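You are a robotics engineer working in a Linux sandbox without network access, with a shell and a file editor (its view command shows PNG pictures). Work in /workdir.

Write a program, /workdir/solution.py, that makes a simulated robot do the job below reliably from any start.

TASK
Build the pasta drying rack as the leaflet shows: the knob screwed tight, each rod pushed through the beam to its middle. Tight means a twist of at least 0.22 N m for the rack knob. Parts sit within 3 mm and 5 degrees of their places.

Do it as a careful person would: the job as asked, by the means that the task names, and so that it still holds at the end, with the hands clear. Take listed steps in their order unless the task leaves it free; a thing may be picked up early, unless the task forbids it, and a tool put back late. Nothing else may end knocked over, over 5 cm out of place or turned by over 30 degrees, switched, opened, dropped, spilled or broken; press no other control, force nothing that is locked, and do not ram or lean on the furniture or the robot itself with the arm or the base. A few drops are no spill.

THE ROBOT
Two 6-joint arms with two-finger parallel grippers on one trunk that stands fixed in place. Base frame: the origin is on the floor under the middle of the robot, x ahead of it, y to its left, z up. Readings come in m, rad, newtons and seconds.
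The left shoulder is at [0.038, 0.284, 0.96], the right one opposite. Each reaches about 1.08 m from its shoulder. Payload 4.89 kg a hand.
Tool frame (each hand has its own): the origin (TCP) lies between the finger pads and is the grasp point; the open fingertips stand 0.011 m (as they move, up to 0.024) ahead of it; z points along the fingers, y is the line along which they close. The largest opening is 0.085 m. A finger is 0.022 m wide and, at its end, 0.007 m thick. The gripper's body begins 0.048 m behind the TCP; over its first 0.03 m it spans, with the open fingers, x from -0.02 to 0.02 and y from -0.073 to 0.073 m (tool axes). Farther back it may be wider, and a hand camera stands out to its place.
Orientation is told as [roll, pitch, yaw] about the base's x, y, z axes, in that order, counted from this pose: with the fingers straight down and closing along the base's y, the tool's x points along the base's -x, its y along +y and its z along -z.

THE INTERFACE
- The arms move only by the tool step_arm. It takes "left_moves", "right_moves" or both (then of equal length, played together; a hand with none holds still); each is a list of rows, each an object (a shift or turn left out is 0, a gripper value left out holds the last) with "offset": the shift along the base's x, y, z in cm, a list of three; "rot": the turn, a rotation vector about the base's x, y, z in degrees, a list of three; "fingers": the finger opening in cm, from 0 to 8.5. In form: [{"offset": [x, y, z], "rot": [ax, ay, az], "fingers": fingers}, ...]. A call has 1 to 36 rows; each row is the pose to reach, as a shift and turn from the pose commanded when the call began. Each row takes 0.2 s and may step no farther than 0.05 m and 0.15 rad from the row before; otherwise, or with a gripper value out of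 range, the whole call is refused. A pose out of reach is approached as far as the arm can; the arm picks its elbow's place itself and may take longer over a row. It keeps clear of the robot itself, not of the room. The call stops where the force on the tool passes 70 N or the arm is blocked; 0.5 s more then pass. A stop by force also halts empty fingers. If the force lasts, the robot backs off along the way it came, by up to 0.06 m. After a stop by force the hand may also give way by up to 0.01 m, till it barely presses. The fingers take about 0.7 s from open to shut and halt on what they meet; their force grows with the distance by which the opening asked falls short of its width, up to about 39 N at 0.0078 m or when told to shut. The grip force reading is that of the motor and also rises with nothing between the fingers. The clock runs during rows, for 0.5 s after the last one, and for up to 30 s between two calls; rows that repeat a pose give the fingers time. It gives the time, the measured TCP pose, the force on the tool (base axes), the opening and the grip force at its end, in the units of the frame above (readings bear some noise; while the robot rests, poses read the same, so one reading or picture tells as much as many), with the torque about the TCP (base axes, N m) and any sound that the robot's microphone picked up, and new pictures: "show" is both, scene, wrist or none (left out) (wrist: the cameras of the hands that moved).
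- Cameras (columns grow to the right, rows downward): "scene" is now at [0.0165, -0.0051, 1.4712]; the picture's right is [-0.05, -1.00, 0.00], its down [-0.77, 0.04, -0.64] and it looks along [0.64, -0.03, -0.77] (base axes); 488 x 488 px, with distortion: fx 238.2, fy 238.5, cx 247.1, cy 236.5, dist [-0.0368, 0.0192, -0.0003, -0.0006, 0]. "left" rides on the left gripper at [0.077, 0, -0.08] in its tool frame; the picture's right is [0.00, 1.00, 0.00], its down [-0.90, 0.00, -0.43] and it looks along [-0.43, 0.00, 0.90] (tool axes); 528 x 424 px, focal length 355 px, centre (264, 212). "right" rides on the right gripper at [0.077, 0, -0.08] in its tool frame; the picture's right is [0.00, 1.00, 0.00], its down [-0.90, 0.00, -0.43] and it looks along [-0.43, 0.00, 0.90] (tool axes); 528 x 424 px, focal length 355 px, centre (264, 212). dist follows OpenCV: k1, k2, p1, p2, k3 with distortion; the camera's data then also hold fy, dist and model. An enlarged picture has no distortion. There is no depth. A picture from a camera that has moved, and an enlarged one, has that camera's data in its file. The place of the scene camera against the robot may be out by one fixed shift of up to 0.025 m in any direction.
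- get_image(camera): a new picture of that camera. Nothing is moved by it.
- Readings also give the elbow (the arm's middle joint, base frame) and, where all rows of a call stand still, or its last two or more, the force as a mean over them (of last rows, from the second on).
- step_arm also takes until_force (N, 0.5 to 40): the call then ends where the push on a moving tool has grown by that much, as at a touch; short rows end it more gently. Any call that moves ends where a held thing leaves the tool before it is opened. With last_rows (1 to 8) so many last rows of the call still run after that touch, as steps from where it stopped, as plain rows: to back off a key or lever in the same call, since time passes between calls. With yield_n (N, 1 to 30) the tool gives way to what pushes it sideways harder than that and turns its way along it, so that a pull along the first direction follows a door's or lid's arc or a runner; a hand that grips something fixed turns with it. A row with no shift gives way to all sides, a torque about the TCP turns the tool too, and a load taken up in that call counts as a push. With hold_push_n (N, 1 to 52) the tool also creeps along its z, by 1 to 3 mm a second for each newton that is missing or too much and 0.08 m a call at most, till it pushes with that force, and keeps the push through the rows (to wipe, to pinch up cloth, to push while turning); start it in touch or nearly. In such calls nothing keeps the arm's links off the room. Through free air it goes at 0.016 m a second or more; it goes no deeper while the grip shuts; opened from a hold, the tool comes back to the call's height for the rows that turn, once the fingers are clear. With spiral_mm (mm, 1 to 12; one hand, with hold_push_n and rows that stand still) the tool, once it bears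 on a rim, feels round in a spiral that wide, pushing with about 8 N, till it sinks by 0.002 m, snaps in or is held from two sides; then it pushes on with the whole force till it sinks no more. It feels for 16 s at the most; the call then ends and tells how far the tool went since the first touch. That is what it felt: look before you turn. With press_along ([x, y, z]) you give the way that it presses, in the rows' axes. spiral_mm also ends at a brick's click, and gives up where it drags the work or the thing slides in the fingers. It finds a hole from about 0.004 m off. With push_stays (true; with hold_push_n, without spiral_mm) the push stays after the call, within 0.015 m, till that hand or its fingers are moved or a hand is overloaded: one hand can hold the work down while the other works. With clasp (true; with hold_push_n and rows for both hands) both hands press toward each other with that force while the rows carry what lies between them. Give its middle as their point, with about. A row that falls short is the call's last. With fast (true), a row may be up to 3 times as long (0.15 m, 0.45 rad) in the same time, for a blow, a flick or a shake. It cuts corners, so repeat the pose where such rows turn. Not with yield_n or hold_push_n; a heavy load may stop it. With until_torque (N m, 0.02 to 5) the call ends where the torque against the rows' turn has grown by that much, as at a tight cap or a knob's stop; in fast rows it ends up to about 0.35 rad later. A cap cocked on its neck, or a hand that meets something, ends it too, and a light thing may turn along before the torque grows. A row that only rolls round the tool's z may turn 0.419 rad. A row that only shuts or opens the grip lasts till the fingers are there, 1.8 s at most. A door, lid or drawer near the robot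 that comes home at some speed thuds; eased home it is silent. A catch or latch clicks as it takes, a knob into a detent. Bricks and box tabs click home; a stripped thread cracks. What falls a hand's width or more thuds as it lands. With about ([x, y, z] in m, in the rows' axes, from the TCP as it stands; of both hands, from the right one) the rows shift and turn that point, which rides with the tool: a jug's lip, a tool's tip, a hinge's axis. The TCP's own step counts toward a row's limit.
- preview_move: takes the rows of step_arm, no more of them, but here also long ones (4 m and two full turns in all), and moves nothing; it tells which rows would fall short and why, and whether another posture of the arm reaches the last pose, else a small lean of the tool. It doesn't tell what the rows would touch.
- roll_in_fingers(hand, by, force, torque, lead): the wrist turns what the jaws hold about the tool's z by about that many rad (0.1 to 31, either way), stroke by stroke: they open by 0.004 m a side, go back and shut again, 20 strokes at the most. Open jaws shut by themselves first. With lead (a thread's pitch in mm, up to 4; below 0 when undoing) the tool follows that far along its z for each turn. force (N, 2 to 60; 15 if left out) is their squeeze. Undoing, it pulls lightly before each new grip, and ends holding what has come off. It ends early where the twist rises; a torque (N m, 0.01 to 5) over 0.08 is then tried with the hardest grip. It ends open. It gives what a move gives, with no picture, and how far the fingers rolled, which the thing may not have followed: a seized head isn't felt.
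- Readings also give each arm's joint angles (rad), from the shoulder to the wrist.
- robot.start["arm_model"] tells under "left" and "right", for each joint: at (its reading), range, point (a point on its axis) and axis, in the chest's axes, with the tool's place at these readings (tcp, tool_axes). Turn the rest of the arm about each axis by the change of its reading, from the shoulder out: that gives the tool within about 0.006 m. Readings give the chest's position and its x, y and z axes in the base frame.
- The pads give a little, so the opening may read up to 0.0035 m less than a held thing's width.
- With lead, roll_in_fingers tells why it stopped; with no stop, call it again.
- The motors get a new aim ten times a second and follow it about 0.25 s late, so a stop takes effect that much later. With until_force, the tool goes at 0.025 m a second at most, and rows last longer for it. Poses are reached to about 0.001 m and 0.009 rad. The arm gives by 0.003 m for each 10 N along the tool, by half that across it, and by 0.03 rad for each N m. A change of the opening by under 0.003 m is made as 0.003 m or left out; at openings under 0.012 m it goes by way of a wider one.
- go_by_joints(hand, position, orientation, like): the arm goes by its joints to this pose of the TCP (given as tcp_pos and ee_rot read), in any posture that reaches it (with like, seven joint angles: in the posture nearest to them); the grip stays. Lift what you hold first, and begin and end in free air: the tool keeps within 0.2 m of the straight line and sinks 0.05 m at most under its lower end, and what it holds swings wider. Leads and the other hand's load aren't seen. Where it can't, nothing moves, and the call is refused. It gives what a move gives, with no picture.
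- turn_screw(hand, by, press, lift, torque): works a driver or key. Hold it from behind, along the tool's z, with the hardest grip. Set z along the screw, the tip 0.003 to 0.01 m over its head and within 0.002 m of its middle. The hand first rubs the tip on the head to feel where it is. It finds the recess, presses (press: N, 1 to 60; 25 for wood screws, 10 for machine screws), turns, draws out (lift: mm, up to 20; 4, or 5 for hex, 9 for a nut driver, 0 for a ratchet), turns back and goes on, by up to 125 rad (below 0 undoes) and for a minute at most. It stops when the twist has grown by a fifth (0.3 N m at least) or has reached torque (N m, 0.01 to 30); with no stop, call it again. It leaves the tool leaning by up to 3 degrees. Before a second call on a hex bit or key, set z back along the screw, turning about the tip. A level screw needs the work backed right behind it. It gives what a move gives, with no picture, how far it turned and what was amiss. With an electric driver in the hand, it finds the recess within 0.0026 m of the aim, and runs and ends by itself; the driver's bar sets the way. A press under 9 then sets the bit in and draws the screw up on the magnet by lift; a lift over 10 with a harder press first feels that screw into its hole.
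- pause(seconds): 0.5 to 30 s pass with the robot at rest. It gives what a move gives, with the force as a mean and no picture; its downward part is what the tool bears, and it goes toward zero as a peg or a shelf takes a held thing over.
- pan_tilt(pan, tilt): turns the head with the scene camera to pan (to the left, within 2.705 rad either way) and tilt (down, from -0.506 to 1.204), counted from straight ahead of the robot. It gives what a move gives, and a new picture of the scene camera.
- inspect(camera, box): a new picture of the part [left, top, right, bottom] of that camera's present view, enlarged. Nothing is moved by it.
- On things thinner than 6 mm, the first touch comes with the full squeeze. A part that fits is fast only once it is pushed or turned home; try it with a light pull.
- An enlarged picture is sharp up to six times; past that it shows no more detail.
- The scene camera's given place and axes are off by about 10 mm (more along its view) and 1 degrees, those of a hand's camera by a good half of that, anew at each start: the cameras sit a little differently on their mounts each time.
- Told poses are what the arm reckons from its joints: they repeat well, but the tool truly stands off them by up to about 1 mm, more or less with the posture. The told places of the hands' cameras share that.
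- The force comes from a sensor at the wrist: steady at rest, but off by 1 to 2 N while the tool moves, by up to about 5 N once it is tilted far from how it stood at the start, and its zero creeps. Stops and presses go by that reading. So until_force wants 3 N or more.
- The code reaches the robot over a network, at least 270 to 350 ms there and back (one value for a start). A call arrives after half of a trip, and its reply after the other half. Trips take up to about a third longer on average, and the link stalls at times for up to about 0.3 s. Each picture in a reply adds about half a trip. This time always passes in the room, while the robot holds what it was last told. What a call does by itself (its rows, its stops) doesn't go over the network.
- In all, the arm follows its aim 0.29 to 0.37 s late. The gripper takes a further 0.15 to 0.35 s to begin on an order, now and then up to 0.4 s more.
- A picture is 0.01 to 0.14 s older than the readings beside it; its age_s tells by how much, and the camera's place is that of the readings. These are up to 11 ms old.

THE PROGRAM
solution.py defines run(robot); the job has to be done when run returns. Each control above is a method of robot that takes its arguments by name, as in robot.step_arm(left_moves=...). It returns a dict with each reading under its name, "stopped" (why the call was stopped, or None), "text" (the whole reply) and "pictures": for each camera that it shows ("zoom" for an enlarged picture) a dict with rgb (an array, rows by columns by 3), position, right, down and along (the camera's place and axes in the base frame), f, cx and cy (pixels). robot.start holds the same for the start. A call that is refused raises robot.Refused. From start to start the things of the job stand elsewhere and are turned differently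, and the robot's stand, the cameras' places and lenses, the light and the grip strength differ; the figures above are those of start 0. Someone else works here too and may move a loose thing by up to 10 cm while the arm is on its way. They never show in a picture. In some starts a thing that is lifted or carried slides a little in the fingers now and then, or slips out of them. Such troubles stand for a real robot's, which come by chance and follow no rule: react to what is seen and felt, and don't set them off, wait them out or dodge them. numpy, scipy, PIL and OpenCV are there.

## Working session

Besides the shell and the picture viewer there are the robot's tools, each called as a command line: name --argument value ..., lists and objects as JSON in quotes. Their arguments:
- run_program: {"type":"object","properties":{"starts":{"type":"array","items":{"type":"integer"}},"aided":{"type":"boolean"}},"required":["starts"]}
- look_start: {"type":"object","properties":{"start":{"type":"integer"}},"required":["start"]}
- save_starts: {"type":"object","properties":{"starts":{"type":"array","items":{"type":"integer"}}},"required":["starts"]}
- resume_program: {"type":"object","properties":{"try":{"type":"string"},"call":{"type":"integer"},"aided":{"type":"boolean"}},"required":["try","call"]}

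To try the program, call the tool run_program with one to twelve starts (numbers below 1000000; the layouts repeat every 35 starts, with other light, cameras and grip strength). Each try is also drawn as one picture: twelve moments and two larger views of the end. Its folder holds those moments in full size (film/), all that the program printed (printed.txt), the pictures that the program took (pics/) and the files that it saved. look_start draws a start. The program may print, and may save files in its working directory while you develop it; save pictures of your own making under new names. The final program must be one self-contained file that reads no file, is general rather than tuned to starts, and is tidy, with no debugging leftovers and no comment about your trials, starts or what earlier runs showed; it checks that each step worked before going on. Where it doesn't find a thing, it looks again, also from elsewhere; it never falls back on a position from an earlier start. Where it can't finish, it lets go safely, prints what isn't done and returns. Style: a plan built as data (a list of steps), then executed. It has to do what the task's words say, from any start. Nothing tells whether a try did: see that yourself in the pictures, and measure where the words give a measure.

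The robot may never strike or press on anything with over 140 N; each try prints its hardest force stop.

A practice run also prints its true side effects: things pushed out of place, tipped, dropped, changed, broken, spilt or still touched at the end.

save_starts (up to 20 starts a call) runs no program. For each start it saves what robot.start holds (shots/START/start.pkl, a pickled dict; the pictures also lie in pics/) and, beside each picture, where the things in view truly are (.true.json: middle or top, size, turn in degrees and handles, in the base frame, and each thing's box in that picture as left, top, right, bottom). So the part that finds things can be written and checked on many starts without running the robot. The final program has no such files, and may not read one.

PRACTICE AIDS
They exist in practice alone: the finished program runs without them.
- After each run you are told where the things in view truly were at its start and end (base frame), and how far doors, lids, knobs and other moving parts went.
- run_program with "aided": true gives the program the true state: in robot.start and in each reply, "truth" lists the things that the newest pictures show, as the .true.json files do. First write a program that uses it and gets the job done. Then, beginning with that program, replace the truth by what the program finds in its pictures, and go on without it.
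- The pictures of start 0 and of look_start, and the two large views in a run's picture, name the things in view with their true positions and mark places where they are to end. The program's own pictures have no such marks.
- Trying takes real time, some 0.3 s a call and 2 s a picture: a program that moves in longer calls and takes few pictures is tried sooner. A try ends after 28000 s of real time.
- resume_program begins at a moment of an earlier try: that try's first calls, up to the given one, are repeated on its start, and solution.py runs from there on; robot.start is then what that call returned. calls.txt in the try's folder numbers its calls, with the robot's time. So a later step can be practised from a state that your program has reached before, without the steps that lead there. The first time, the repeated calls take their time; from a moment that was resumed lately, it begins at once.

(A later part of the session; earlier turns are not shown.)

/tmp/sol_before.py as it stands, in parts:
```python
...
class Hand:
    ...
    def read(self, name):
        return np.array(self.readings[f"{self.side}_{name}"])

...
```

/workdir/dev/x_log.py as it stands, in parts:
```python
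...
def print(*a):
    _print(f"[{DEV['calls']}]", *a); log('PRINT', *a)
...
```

```bash
cd /workdir; python - <<'E'
import ast,difflib
a=ast.unparse(ast.parse(open('/tmp/sol_before.py').read())).split('\n'); b=ast.unparse(ast.parse(open('solution.py').read())).split('\n')
for l in difflib.unified_diff(a,b,lineterm='',n=0):
    if not l.startswith('@@'): print(l[:230])
E
```

```text
--- 
+++ 
-    rays = edges[:, None, :3] + np.arange(0.0015, 0.04, 0.002)[:, None] * (sight / norm(sight, axis=1)[:, None])[:, None]
+    sight = sight / norm(sight, axis=1)[:, None]
+    rays = edges[:, None, :3] + np.arange(0.0015, 0.04, 0.002)[:, None] * sight[:, None]
-    return np.stack([cv2.GaussianBlur(np.minimum(norm(dx * float(np.cos(a)) + dy * float(np.sin(a)), axis=2), 0.05), (0, 0), blur) for a in np.arange(8) * np.pi / 8])
+    slopes = (norm(dx * float(np.cos(a)) + dy * float(np.sin(a)), axis=2) for a in np.arange(8) * np.pi / 8)
+    return np.stack([cv2.GaussianBlur(np.minimum(slope, 0.05), (0, 0), blur) for slope in slopes])
-    across, chosen = (np.hstack([np.sum(pixels(view, points, best) * normals, -1) for view, points, normals in samples]), [])
+    across = np.hstack([np.sum(pixels(view, points, best) * normals, -1) for view, points, normals in samples])
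+    chosen = []
-    """How a held thing has moved from this pose in the tool's frame: it may slide between the pads or swing about them."""
+    """How a held thing has moved from this pose in the tool's frame, sliding between the pads or swinging on them."""
-        return self.play([p for a, b in zip(way, way[1:]) for p in steps_between(a, b, step)] + way[-1:] * rest, **options)
+        rows = [p for a, b in zip(way, way[1:]) for p in steps_between(a, b, step)]
+        return self.play(rows + way[-1:] * rest, **options)
-        """Comes up to the goal along this way, and again with a better aim till this point of the tool is on its line."""
+        """Comes up to the goal along this way, and again with a better aim till the tool's point is on its line."""
-    """The shade of each cell of the table's plan at this height, most of all as the nearest view has it; NaN if unseen."""
+    """The shade of each cell of the table's plan at this height, mainly as the nearest view has it; NaN if unseen."""
-    return norm(corners(thing.blocks()) - corners(placed(flattened(thing, top), thing.kind.blocks)), axis=1).max() < 0.0045
+    flat = placed(flattened(thing, top), thing.kind.blocks)
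+    return norm(corners(thing.blocks()) - corners(flat), axis=1).max() < 0.0045
-    return cv2.morphologyEx(plan, cv2.MORPH_OPEN, cv2.getStructuringElement(cv2.MORPH_ELLIPSE, (int(size / CELL) | 1,) * 2))
+    disc = cv2.getStructuringElement(cv2.MORPH_ELLIPSE, (int(size / CELL) | 1,) * 2)
+    return cv2.morphologyEx(plan, cv2.MORPH_OPEN, disc)
-    fits = []
+    fits, starts = ([], 8 if kind is ROD else 4 if kind.period else 2)
-        for start in sweep(views, moved(kind.outline, own), at, moves, blur, 8 if kind is ROD else 4 if kind.period else 2, 120):
+        for start in sweep(views, moved(kind.outline, own), at, moves, blur, starts, 120):
-    A long part that lies far off is taken with the hand leaning sideways; a square one then tips up as the fingers shut.
+    A long part that lies far off is taken with the hand leaning sideways; a square one tips up as the fingers shut.
-        return [thing for thing in self.loose if thing is not without] + [Thing(s.kind, self.place(s)) for s in self.built]
+        return [thing for thing in self.loose if thing is not without] + [Thing(seat.kind, self.place(seat)) for seat in self.built]
-        return self.furniture() + others + rack + (self.steadying_arm(self.rack) if steadied and seat.kind is ROD else [])
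+        arm = self.steadying_arm(self.rack) if steadied and seat.kind is ROD else []
+        return self.furniture() + others + rack + arm
-        """The first time, finds all things in the views; later, follows the rack and forgets what isn't where it lay."""
+        """At first finds all things in the views; later, follows the rack and forgets what isn't where it lay."""
-    """A way to lay a stray part flat on a free spot or, where that takes more than one go, to turn it nearer to that."""
+    """A way to lay a stray part flat on a free spot or, where one go won't do, to turn it nearer to that."""
-    fitted = track(moved(thing.kind.outline, own), [view], level, (0.005, 0.005, rise, 0, tilt, 2 if pointed else 0), 0.005, lattice((0.012, 0.002), (0.012, 0.002), None, None, None, (4, 1) if pointed else None))
+    freedom = (0.005, 0.005, rise, 0, tilt, 2 if pointed else 0)
+    fitted = track(moved(thing.kind.outline, own), [view], level, freedom, 0.005, lattice((0.012, 0.002), (0.012, 0.002), None, None, None, (4, 1) if pointed else None))
-    """Looks at a thing and picks it up, unless it lies too far off for the planned grasp. If it slides, it is laid back."""
+    """Looks at a thing and picks it up, unless it lies too far off for the grasp. If it slides, it is laid back."""
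-        whole, near = (hand.look(), hand.look(placed(bench.place(seat), [block((-0.04, -0.015, -0.015), (0, 0.015, 0.015))])))
+        whole = hand.look()
+        near = hand.look(placed(bench.place(seat), [block((-0.04, -0.015, -0.015), (0, 0.015, 0.015))]))
-    return next((offset for lookout in lookouts for offset in rod_offsets(bench, [seat], lookout) if offset is not None), None)
+    offsets = (offset for lookout in lookouts for offset in rod_offsets(bench, [seat], lookout))
+    return next((offset for offset in offsets if offset is not None), None)
-    """Where the left hand reaches the top of the rack and the right one its holes: where the base is, if that will do."""
+    """Where the left hand reaches the rack's top and the right one its holes: where the base is, if that will do."""
```

```bash
cd /workdir; cp solution.py sol_clean_1505.py; md5sum solution.py; grep -n -i -E "truth|open\(|pickle|imwrite|sleep" solution.py
```

```text
60027a097c2fa66ce5a4906f1dbad432  solution.py
```

run_program --starts '[20,21,22,23,24,25,26,27,28,29,30,31]'

```text
start 20: the program ran to its end; ended at 1104 s after 418 calls; force stops 0; side effects: none; picture: runs/029_start20/film.png
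truly, at the start (base frame, m): pasta rack base middle [0.897, -0.094, 0.758], turned -76.0 degrees; rack post middle [0.891, 0.08, 0.752], turned -99.0 degrees; rack beam middle [0.869, 0.165, 0.755], turned 4.0 degrees; spacer ring middle [0.704, 0.281, 0.744], turned -81.0 degrees; drying rod middle [0.75, -0.426, 0.757], turned 5.0 degrees; drying rod middle [0.79, -0.423, 0.757], turned 5.0 degrees; drying rod middle [0.83, -0.419, 0.757], turned 5.0 degrees; drying rod middle [0.87, -0.415, 0.757], turned 5.0 degrees; drying rod middle [0.91, -0.412, 0.757], turned 5.0 degrees; drying rod middle [0.95, -0.408, 0.757], turned 5.0 degrees; rack knob middle [0.883, 0.28, 0.753], turned -141.0 degrees; rod rest middle [0.851, -0.417, 0.748], turned -85.0 degrees
truly, at the end (base frame, m): pasta rack base middle [0.761, 0.061, 0.758], turned -45.0 degrees; rack post middle [0.761, 0.061, 0.884], turned -135.0 degrees; rack beam middle [0.761, 0.061, 0.99], turned -45.0 degrees; spacer ring middle [0.761, 0.061, 1.009], turned -95.0 degrees; drying rod middle [0.847, -0.024, 0.991], turned 135.0 degrees; drying rod middle [0.79, 0.033, 0.991], turned 135.0 degrees; drying rod middle [0.733, 0.089, 0.991], turned 136.0 degrees; drying rod middle [0.818, 0.004, 0.991], turned 135.0 degrees; drying rod middle [0.705, 0.117, 0.991], turned 135.0 degrees; drying rod middle [0.676, 0.146, 0.991], turned 136.0 degrees; rack knob middle [0.761, 0.061, 1.027], turned -178.0 degrees
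The rack is built.

start 21: the program ran to its end; ended at 1077 s after 428 calls; force stops 0; side effects: none; picture: runs/029_start21/film.png
truly, at the start (base frame, m): pasta rack base middle [0.913, -0.061, 0.758], turned 36.0 degrees; rack post middle [0.886, 0.108, 0.752], turned -87.0 degrees; rack beam middle [0.888, 0.187, 0.755], turned -2.0 degrees; spacer ring middle [0.675, 0.187, 0.744], turned -94.0 degrees; drying rod middle [0.76, -0.35, 0.757], turned -5.0 degrees; drying rod middle [0.8, -0.354, 0.757], turned -5.0 degrees; drying rod middle [0.839, -0.358, 0.757], turned -5.0 degrees; drying rod middle [0.879, -0.361, 0.757], turned -5.0 degrees; drying rod middle [0.919, -0.365, 0.757], turned -5.0 degrees; drying rod middle [0.959, -0.368, 0.757], turned -5.0 degrees; rack knob middle [0.78, 0.312, 0.753], turned 99.0 degrees
truly, at the end (base frame, m): pasta rack base middle [0.761, 0.06, 0.758], turned 45.0 degrees; rack post middle [0.761, 0.06, 0.884], turned -134.0 degrees; rack beam middle [0.761, 0.06, 0.99], turned -45.0 degrees; spacer ring middle [0.761, 0.06, 1.009], turned -93.0 degrees; drying rod middle [0.848, -0.023, 0.991], turned 135.0 degrees; drying rod middle [0.704, 0.117, 0.991], turned 135.0 degrees; drying rod middle [0.818, 0.005, 0.991], turned 135.0 degrees; drying rod middle [0.734, 0.089, 0.991], turned 135.0 degrees; drying rod middle [0.79, 0.033, 0.991], turned -45.0 degrees; drying rod middle [0.677, 0.146, 0.991], turned -45.0 degrees; rack knob middle [0.761, 0.06, 1.027], turned 60.0 degrees
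The rack is built.

start 22: the program ran to its end; ended at 1086 s after 387 calls; force stops 0; side effects: none; picture: runs/029_start22/film.png
truly, at the start (base frame, m): pasta rack base middle [0.9, -0.126, 0.758], turned -79.0 degrees; rack post middle [0.806, 0.022, 0.752], turned -91.0 degrees; rack beam middle [0.835, 0.283, 0.755], turned -13.0 degrees; spacer ring middle [0.806, 0.085, 0.744], turned -2.0 degrees; drying rod middle [0.72, -0.448, 0.757], turned 15.0 degrees; drying rod middle [0.758, -0.437, 0.757], turned 15.0 degrees; drying rod middle [0.797, -0.427, 0.757], turned 15.0 degrees; drying rod middle [0.836, -0.417, 0.757], turned 15.0 degrees; drying rod middle [0.874, -0.407, 0.757], turned 15.0 degrees; drying rod middle [0.913, -0.397, 0.757], turned 15.0 degrees; rack knob middle [0.685, 0.164, 0.753], turned -156.0 degrees; rod rest middle [0.817, -0.422, 0.748], turned -75.0 degrees
truly, at the end (base frame, m): pasta rack base middle [0.761, 0.059, 0.758], turned -45.0 degrees; rack post middle [0.76, 0.06, 0.884], turned -135.0 degrees; rack beam middle [0.761, 0.06, 0.99], turned -45.0 degrees; spacer ring middle [0.761, 0.06, 1.009], turned -3.0 degrees; drying rod middle [0.847, -0.025, 0.991], turned 135.0 degrees; drying rod middle [0.789, 0.032, 0.991], turned 135.0 degrees; drying rod middle [0.734, 0.089, 0.991], turned 135.0 degrees; drying rod middle [0.817, 0.003, 0.991], turned 135.0 degrees; drying rod middle [0.705, 0.117, 0.991], turned 135.0 degrees; drying rod middle [0.676, 0.145, 0.991], turned 135.0 degrees; rack knob middle [0.76, 0.06, 1.027], turned 169.0 degrees
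The rack is built.

start 23: the program ran to its end; ended at 1057 s after 383 calls; force stops 0; side effects: none; picture: runs/029_start23/film.png
truly, at the start (base frame, m): pasta rack base middle [0.802, 0.013, 0.758], turned 92.0 degrees; rack post middle [0.839, 0.21, 0.752], turned -90.0 degrees; rack beam middle [0.88, 0.31, 0.755], turned -22.0 degrees; spacer ring middle [0.772, 0.491, 0.744], turned 154.0 degrees; drying rod middle [0.713, -0.293, 0.757], turned 15.0 degrees; drying rod middle [0.752, -0.282, 0.757], turned 15.0 degrees; drying rod middle [0.79, -0.272, 0.757], turned 15.0 degrees; drying rod middle [0.829, -0.261, 0.757], turned 15.0 degrees; drying rod middle [0.867, -0.251, 0.757], turned 15.0 degrees; drying rod middle [0.906, -0.24, 0.757], turned 15.0 degrees; rack knob middle [0.703, 0.156, 0.753], turned -93.0 degrees; rod rest middle [0.81, -0.266, 0.748], turned -75.0 degrees
truly, at the end (base frame, m): pasta rack base middle [0.759, 0.06, 0.758], turned 135.0 degrees; rack post middle [0.759, 0.06, 0.884], turned -135.0 degrees; rack beam middle [0.759, 0.06, 0.99], turned -45.0 degrees; spacer ring middle [0.759, 0.061, 1.009], turned 125.0 degrees; drying rod middle [0.844, -0.024, 0.991], turned 135.0 degrees; drying rod middle [0.788, 0.032, 0.991], turned 135.0 degrees; drying rod middle [0.703, 0.117, 0.991], turned -45.0 degrees; drying rod middle [0.816, 0.004, 0.991], turned -45.0 degrees; drying rod middle [0.732, 0.089, 0.991], turned -45.0 degrees; drying rod middle [0.675, 0.145, 0.991], turned -45.0 degrees; rack knob middle [0.759, 0.06, 1.027], turned -112.0 degrees
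The rack is built.

start 24: the program ran to its end; ended at 1072 s after 391 calls; force stops 0; side effects: none; picture: runs/029_start24/film.png
truly, at the start (base frame, m): pasta rack base middle [0.909, 0.034, 0.758], turned 25.0 degrees; rack post middle [0.84, 0.195, 0.752], turned -88.0 degrees; rack beam middle [0.885, 0.445, 0.755], turned -112.0 degrees; spacer ring middle [0.702, 0.247, 0.744], turned 117.0 degrees; drying rod middle [0.698, -0.287, 0.757], turned 16.0 degrees; drying rod middle [0.736, -0.276, 0.757], turned 16.0 degrees; drying rod middle [0.774, -0.265, 0.757], turned 16.0 degrees; drying rod middle [0.813, -0.253, 0.757], turned 16.0 degrees; drying rod middle [0.851, -0.242, 0.757], turned 16.0 degrees; drying rod middle [0.89, -0.231, 0.757], turned 16.0 degrees; rack knob middle [0.693, 0.363, 0.753], turned 30.0 degrees; rod rest middle [0.794, -0.259, 0.748], turned -74.0 degrees
truly, at the end (base frame, m): pasta rack base middle [0.761, 0.061, 0.758], turned 45.0 degrees; rack post middle [0.762, 0.061, 0.884], turned -135.0 degrees; rack beam middle [0.762, 0.061, 0.99], turned 134.0 degrees; spacer ring middle [0.762, 0.061, 1.009], turned 103.0 degrees; drying rod middle [0.847, -0.025, 0.991], turned 134.0 degrees; drying rod middle [0.791, 0.033, 0.991], turned 134.0 degrees; drying rod middle [0.707, 0.119, 0.991], turned -46.0 degrees; drying rod middle [0.819, 0.004, 0.991], turned -46.0 degrees; drying rod middle [0.734, 0.089, 0.991], turned -46.0 degrees; drying rod middle [0.679, 0.147, 0.991], turned -46.0 degrees; rack knob middle [0.762, 0.061, 1.027], turned 5.0 degrees
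The rack is built.

start 25: the program ran to its end; ended at 1477 s after 556 calls; force stops 0; side effects: none; picture: runs/029_start25/film.png
truly, at the start (base frame, m): pasta rack base middle [0.874, -0.18, 0.758], turned 101.0 degrees; rack post middle [0.907, -0.007, 0.752], turned -86.0 degrees; rack beam middle [0.966, 0.113, 0.755], turned -7.0 degrees; spacer ring middle [0.929, 0.182, 0.744], turned -149.0 degrees; drying rod middle [0.781, -0.49, 0.757], turned 10.0 degrees; drying rod middle [0.82, -0.483, 0.757], turned 10.0 degrees; drying rod middle [0.859, -0.476, 0.757], turned 10.0 degrees; drying rod middle [0.899, -0.468, 0.757], turned 10.0 degrees; drying rod middle [0.938, -0.461, 0.757], turned 10.0 degrees; drying rod middle [0.977, -0.454, 0.757], turned 10.0 degrees; rack knob middle [0.744, 0.274, 0.753], turned 29.0 degrees
truly, at the end (base frame, m): pasta rack base middle [0.807, 0.106, 0.758], turned 124.0 degrees; rack post middle [0.807, 0.106, 0.884], turned -145.0 degrees; rack beam middle [0.807, 0.106, 0.99], turned -56.0 degrees; spacer ring middle [0.807, 0.106, 1.009], turned -86.0 degrees; drying rod middle [0.877, 0.008, 0.991], turned 124.0 degrees; drying rod middle [0.83, 0.073, 0.991], turned 124.0 degrees; drying rod middle [0.785, 0.139, 0.991], turned 124.0 degrees; drying rod middle [0.853, 0.04, 0.991], turned 125.0 degrees; drying rod middle [0.762, 0.172, 0.991], turned 124.0 degrees; drying rod middle [0.74, 0.206, 0.991], turned -55.0 degrees; rack knob middle [0.807, 0.106, 1.027], turned -33.0 degrees
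lay the beam on the post: the beam slipped out of the fingers
put the spacer ring on the stud: the spacer ring slipped out of the fingers
push the second middle rod to its middle: the rod has turned too far in the fingers
The rack is built.

start 26: the program ran to its end; ended at 1183 s after 424 calls; force stops 0; side effects: none; picture: runs/029_start26/film.png
truly, at the start (base frame, m): pasta rack base middle [0.928, -0.051, 0.758], turned -13.0 degrees; rack post middle [0.904, 0.118, 0.752], turned -89.0 degrees; rack beam middle [0.908, 0.209, 0.755], turned -160.0 degrees; spacer ring middle [0.731, 0.283, 0.744], turned 0.0 degrees; drying rod middle [0.779, -0.307, 0.757], turned 2.0 degrees; drying rod middle [0.819, -0.306, 0.757], turned 2.0 degrees; drying rod middle [0.859, -0.305, 0.757], turned 2.0 degrees; drying rod middle [0.899, -0.303, 0.757], turned 2.0 degrees; drying rod middle [0.939, -0.302, 0.757], turned 2.0 degrees; drying rod middle [0.979, -0.301, 0.757], turned 2.0 degrees; rack knob middle [0.762, 0.356, 0.753], turned 2.0 degrees
truly, at the end (base frame, m): pasta rack base middle [0.76, 0.062, 0.758], turned 45.0 degrees; rack post middle [0.76, 0.062, 0.884], turned -136.0 degrees; rack beam middle [0.761, 0.062, 0.99], turned 134.0 degrees; spacer ring middle [0.761, 0.062, 1.009], turned -16.0 degrees; drying rod middle [0.844, -0.024, 0.991], turned -46.0 degrees; drying rod middle [0.733, 0.092, 0.992], turned 134.0 degrees; drying rod middle [0.789, 0.034, 0.991], turned 134.0 degrees; drying rod middle [0.816, 0.005, 0.991], turned -46.0 degrees; drying rod middle [0.706, 0.121, 0.992], turned -46.0 degrees; drying rod middle [1.082, -0.288, 0.745], turned 170.0 degrees; rack knob middle [0.76, 0.062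, 1.027], turned -35.0 degrees
set the base on the site: the base slipped out of the fingers
push the second outer rod to its middle: the rod slipped out of the fingers
push the second outer rod to its middle: neither hand can move the rod
push the second outer rod to its middle: neither hand can move the rod
push the second outer rod to its middle: neither hand can move the rod
push the second outer rod to its middle: neither hand can move the rod
push the second outer rod to its middle: neither hand can move the rod
Not done: push the second outer rod to its middle; check all rods; square the beam to the base; take the hands away

start 27: the program ran to its end; ended at 1136 s after 430 calls; force stops 0; side effects: none; picture: runs/029_start27/film.png
truly, at the start (base frame, m): pasta rack base middle [0.886, -0.067, 0.758], turned 164.0 degrees; rack post middle [0.871, 0.11, 0.752], turned -92.0 degrees; rack beam middle [0.856, 0.19, 0.755], turned -2.0 degrees; spacer ring middle [0.864, 0.311, 0.744], turned 155.0 degrees; drying rod middle [0.771, -0.393, 0.757], turned 20.0 degrees; drying rod middle [0.809, -0.379, 0.757], turned 20.0 degrees; drying rod middle [0.847, -0.366, 0.757], turned 20.0 degrees; drying rod middle [0.884, -0.352, 0.757], turned 20.0 degrees; drying rod middle [0.922, -0.338, 0.757], turned 20.0 degrees; drying rod middle [0.959, -0.324, 0.757], turned 20.0 degrees; rack knob middle [0.746, 0.331, 0.753], turned -139.0 degrees; rod rest middle [0.866, -0.358, 0.748], turned -70.0 degrees
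truly, at the end (base frame, m): pasta rack base middle [0.805, 0.105, 0.758], turned -145.0 degrees; rack post middle [0.805, 0.105, 0.884], turned -145.0 degrees; rack beam middle [0.806, 0.105, 0.99], turned -55.0 degrees; spacer ring middle [0.86, 0.291, 0.753], turned 121.0 degrees; drying rod middle [0.771, -0.393, 0.757], turned 20.0 degrees; drying rod middle [0.809, -0.379, 0.757], turned 20.0 degrees; drying rod middle [0.847, -0.366, 0.757], turned 20.0 degrees; drying rod middle [0.884, -0.352, 0.757], turned 20.0 degrees; drying rod middle [0.922, -0.338, 0.757], turned 20.0 degrees; drying rod middle [0.959, -0.324, 0.757], turned 20.0 degrees; rack knob middle [0.746, 0.331, 0.753], turned -139.0 degrees
put the spacer ring on the stud: the spacer ring slipped out of the fingers
find the parts: not to be found: spacer ring
find the parts: not to be found: spacer ring
find the parts: not to be found: spacer ring
find the parts: not to be found: spacer ring
find the parts: not to be found: spacer ring
find the parts: not to be found: spacer ring
Not done: put the spacer ring on the stud; screw the knob on; tighten the knob; push the first inner rod to its middle; push the second inner rod to its middle; push the first middle rod to its middle; push the second middle rod to its middle; push the first outer rod to its middle; push the second outer rod to its middle; check all rods; square the beam to the base; take the hands away

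start 28: the program ran to its end; ended at 1207 s after 453 calls; force stops 0; side effects: none; picture: runs/029_start28/film.png
truly, at the start (base frame, m): pasta rack base middle [0.873, -0.048, 0.758], turned 64.0 degrees; rack post middle [0.839, 0.11, 0.752], turned -90.0 degrees; rack beam middle [0.842, 0.163, 0.755], turned 4.0 degrees; spacer ring middle [0.757, 0.299, 0.744], turned -179.0 degrees; drying rod middle [0.787, -0.358, 0.757], turned 11.0 degrees; drying rod middle [0.826, -0.351, 0.757], turned 11.0 degrees; drying rod middle [0.865, -0.343, 0.757], turned 11.0 degrees; drying rod middle [0.904, -0.335, 0.757], turned 11.0 degrees; drying rod middle [0.944, -0.328, 0.757], turned 11.0 degrees; drying rod middle [0.983, -0.32, 0.757], turned 11.0 degrees; rack knob middle [0.815, 0.27, 0.753], turned -57.0 degrees; rod rest middle [0.885, -0.339, 0.748], turned -79.0 degrees
truly, at the end (base frame, m): pasta rack base middle [0.759, 0.058, 0.758], turned 45.0 degrees; rack post middle [0.759, 0.058, 0.884], turned -135.0 degrees; rack beam middle [0.759, 0.057, 0.99], turned -45.0 degrees; spacer ring middle [0.759, 0.058, 1.009], turned 165.0 degrees; drying rod middle [0.843, -0.028, 0.991], turned -45.0 degrees; drying rod middle [0.786, 0.029, 0.991], turned 135.0 degrees; drying rod middle [0.731, 0.086, 0.991], turned 134.0 degrees; drying rod middle [0.814, 0.0, 0.991], turned 135.0 degrees; drying rod middle [0.702, 0.115, 0.991], turned 135.0 degrees; drying rod middle [0.675, 0.143, 0.991], turned 135.0 degrees; rack knob middle [0.759, 0.058, 1.027], turned -94.0 degrees
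stand the post in the socket: the post slipped out of the fingers
push the first outer rod to its middle: the rod slipped out of the fingers
The rack is built.

start 29: the program ran to its end; ended at 1110 s after 426 calls; force stops 0; side effects: none; picture: runs/029_start29/film.png
truly, at the start (base frame, m): pasta rack base middle [0.798, -0.04, 0.758], turned -180.0 degrees; rack post middle [0.897, 0.096, 0.752], turned -86.0 degrees; rack beam middle [0.919, 0.313, 0.755], turned -89.0 degrees; spacer ring middle [0.842, 0.145, 0.744], turned 174.0 degrees; drying rod middle [0.747, -0.308, 0.757], turned 7.0 degrees; drying rod middle [0.786, -0.303, 0.757], turned 7.0 degrees; drying rod middle [0.826, -0.299, 0.757], turned 7.0 degrees; drying rod middle [0.866, -0.294, 0.757], turned 7.0 degrees; drying rod middle [0.906, -0.289, 0.757], turned 7.0 degrees; drying rod middle [0.945, -0.285, 0.757], turned 7.0 degrees; rack knob middle [0.764, 0.22, 0.753], turned 25.0 degrees; rod rest middle [0.846, -0.296, 0.748], turned -83.0 degrees
truly, at the end (base frame, m): pasta rack base middle [0.808, 0.107, 0.758], turned 125.0 degrees; rack post middle [0.808, 0.107, 0.884], turned -145.0 degrees; rack beam middle [0.808, 0.107, 0.99], turned 125.0 degrees; spacer ring middle [0.808, 0.108, 1.009], turned 179.0 degrees; drying rod middle [0.877, 0.01, 0.991], turned 125.0 degrees; drying rod middle [0.855, 0.042, 0.991], turned 125.0 degrees; drying rod middle [0.786, 0.141, 0.991], turned 125.0 degrees; drying rod middle [0.831, 0.075, 0.991], turned 125.0 degrees; drying rod middle [0.763, 0.173, 0.991], turned 125.0 degrees; drying rod middle [0.74, 0.206, 0.991], turned 125.0 degrees; rack knob middle [0.808, 0.107, 1.027], turned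 -20.0 degrees
clear the site: the fingers missed the knob
The rack is built.

start 30: the program ran to its end; ended at 1181 s after 445 calls; force stops 0; side effects: none; picture: runs/029_start30/film.png
truly, at the start (base frame, m): pasta rack base middle [0.788, -0.179, 0.758], turned -101.0 degrees; rack post middle [0.869, -0.024, 0.752], turned -90.0 degrees; rack beam middle [0.827, 0.07, 0.755], turned -7.0 degrees; spacer ring middle [0.772, 0.219, 0.744], turned 126.0 degrees; drying rod middle [0.734, -0.438, 0.757], turned -14.0 degrees; drying rod middle [0.772, -0.448, 0.757], turned -14.0 degrees; drying rod middle [0.811, -0.457, 0.757], turned -14.0 degrees; drying rod middle [0.85, -0.467, 0.757], turned -14.0 degrees; drying rod middle [0.889, -0.477, 0.757], turned -14.0 degrees; drying rod middle [0.928, -0.487, 0.757], turned -14.0 degrees; rack knob middle [0.687, 0.224, 0.753], turned -21.0 degrees; rod rest middle [0.831, -0.462, 0.748], turned -104.0 degrees
truly, at the end (base frame, m): pasta rack base middle [0.761, 0.06, 0.758], turned -45.0 degrees; rack post middle [0.76, 0.06, 0.884], turned -134.0 degrees; rack beam middle [0.761, 0.06, 0.99], turned -45.0 degrees; spacer ring middle [0.76, 0.061, 1.009], turned 96.0 degrees; drying rod middle [0.676, 0.145, 0.991], turned -45.0 degrees; drying rod middle [0.704, 0.117, 0.991], turned -45.0 degrees; drying rod middle [0.817, 0.005, 0.991], turned -45.0 degrees; drying rod middle [0.733, 0.089, 0.991], turned -45.0 degrees; drying rod middle [0.79, 0.033, 0.991], turned -45.0 degrees; drying rod middle [0.847, -0.023, 0.992], turned -45.0 degrees; rack knob middle [0.76, 0.06, 1.027], turned -52.0 degrees
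The rack is built.

start 31: the program ran to its end; ended at 1208 s after 464 calls; force stops 0; side effects: none; picture: runs/029_start31/film.png
truly, at the start (base frame, m): pasta rack base middle [0.924, -0.158, 0.758], turned -15.0 degrees; rack post middle [0.841, 0.0, 0.752], turned -92.0 degrees; rack beam middle [0.844, 0.266, 0.755], turned -17.0 degrees; spacer ring middle [0.759, 0.089, 0.744], turned 81.0 degrees; drying rod middle [0.825, -0.422, 0.757], turned -14.0 degrees; drying rod middle [0.864, -0.432, 0.757], turned -14.0 degrees; drying rod middle [0.903, -0.442, 0.757], turned -14.0 degrees; drying rod middle [0.941, -0.452, 0.757], turned -14.0 degrees; drying rod middle [0.98, -0.461, 0.757], turned -14.0 degrees; drying rod middle [1.019, -0.471, 0.757], turned -14.0 degrees; rack knob middle [0.841, 0.173, 0.753], turned 48.0 degrees
truly, at the end (base frame, m): pasta rack base middle [0.76, 0.06, 0.758], turned 45.0 degrees; rack post middle [0.76, 0.06, 0.884], turned -135.0 degrees; rack beam middle [0.76, 0.06, 0.99], turned -45.0 degrees; spacer ring middle [0.76, 0.06, 1.009], turned 86.0 degrees; drying rod middle [0.845, -0.025, 0.991], turned -45.0 degrees; drying rod middle [0.817, 0.004, 0.991], turned -45.0 degrees; drying rod middle [0.732, 0.089, 0.991], turned -45.0 degrees; drying rod middle [0.788, 0.032, 0.991], turned -45.0 degrees; drying rod middle [0.704, 0.118, 0.991], turned 135.0 degrees; drying rod middle [0.675, 0.145, 0.991], turned 135.0 degrees; rack knob middle [0.76, 0.06, 1.027], turned 22.0 degrees
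lay the beam on the post: the beam slipped out of the fingers
The rack is built.
```

View /workdir/runs/029_start26/film.png

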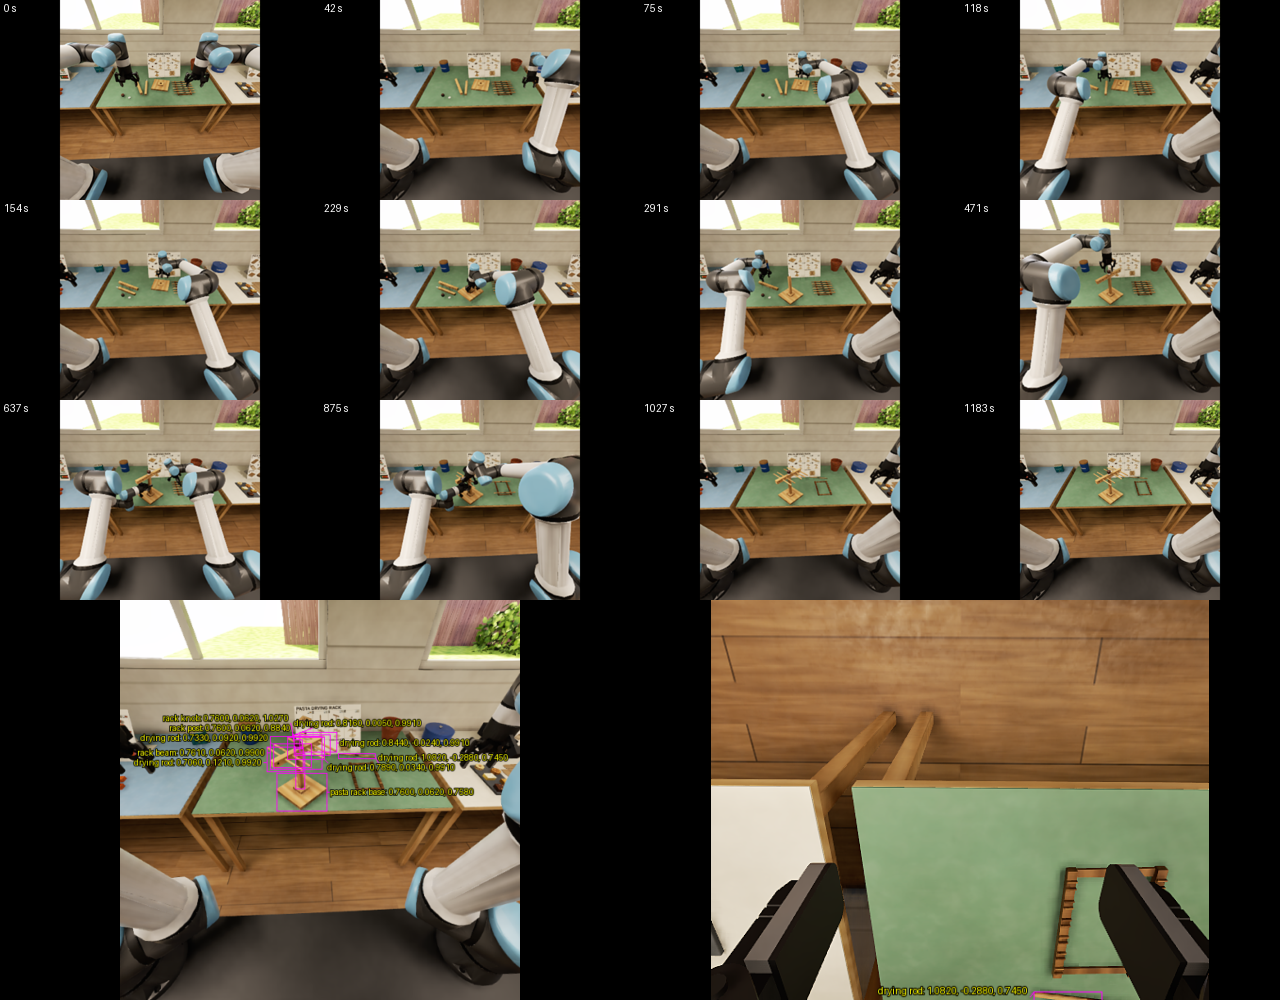

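View /workdir/runs/029_start27/film.png

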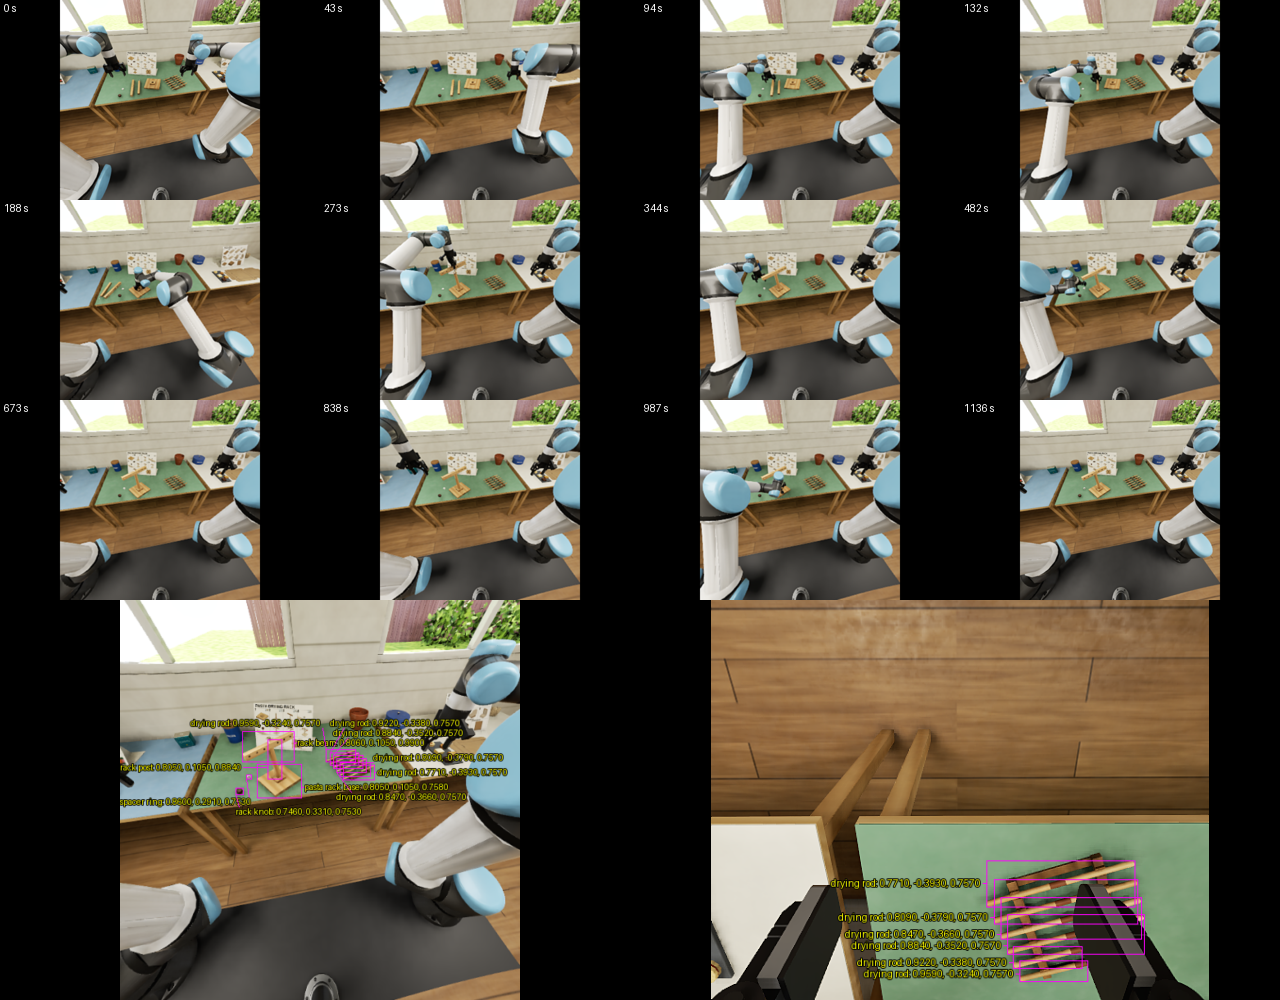

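```bash
cd /workdir/runs; ls 029_start27 029_start27/pics | head -30; ls 029_start27/pics | wc -l; head -c 1500 029_start27/calls.txt; wc 029_start27/calls.txt
```

```text
029_start27:
calls.txt
film
film.png
pics
printed.txt
solution.py

029_start27/pics:
000_left.json
000_left.png
000_right.json
000_right.png
000_scene.json
000_scene.png
005_left.json
005_left.png
008_zoom.json
008_zoom.png
010_zoom.json
010_zoom.png
013_left.json
013_left.png
018_right.json
018_right.png
021_zoom.json
021_zoom.png
023_zoom.json
023_zoom.png
026_right.json
322
1 2.9 s step_arm
2 6.6 s step_arm
3 9.5 s step_arm
4 9.9 s get_image
5 12.9 s step_arm
6 13.3 s inspect
7 16.4 s step_arm
8 16.8 s inspect
9 20.4 s step_arm
10 20.8 s get_image
11 24.8 s step_arm
12 28.3 s step_arm
13 31.2 s step_arm
14 31.7 s get_image
15 35.0 s step_arm
16 35.4 s inspect
17 38.5 s step_arm
18 38.9 s inspect
19 42.6 s step_arm
20 43.1 s get_image
21 47.1 s step_arm
22 47.5 s get_image
23 51.6 s step_arm
24 55.5 s step_arm
25 55.8 s get_image
26 59.5 s step_arm
27 60.0 s get_image
28 70.1 s step_arm
29 76.5 s step_arm
30 78.0 s step_arm
31 78.4 s get_image
32 86.4 s step_arm
33 88.0 s step_arm
34 93.8 s step_arm
35 94.2 s get_image
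36 96.1 s step_arm
37 99.0 s step_arm
38 101.5 s step_arm
39 103.8 s step_arm
40 104.2 s get_image
41 108.2 s step_arm
42 108.8 s get_image
43 111.6 s step_arm
44 114.3 s step_arm
45 116.0 s step_arm
46 117.9 s step_arm
47 121.9 s step_arm
48 122.3 s get_image
49 124.2 s step_arm
50 127.2 s step_arm
51 129.7 s step_arm
52 132.2 s step_arm
53 132.6 s get_image
54 139.3 s step_arm
55 141.6 s step_arm
56 141.9 s get_image
57 144.8 s step_arm
58 147.5 s step_arm
59 149.4 s step_arm
60 151.1 s step_arm
61 157.6 s step_arm
62 159.5 s step_arm
63 165.8 s step_arm
64 167.4 s step_arm
65 167.9 s get_image
66 169.8 s step_arm
67 172.8 s step_arm
68 175.1 s step_arm
69 177.6 s step_arm
70 178.0 s get_image
71 181.5 s step_arm
72 182.0 s get_image
73 184.9 s step_arm
74 187.7 s step_arm
75 189.5 s step_arm
76 191.4 s step_arm
77 191.8 s get_im 430 1720 8912 029_start27/calls.txt
```

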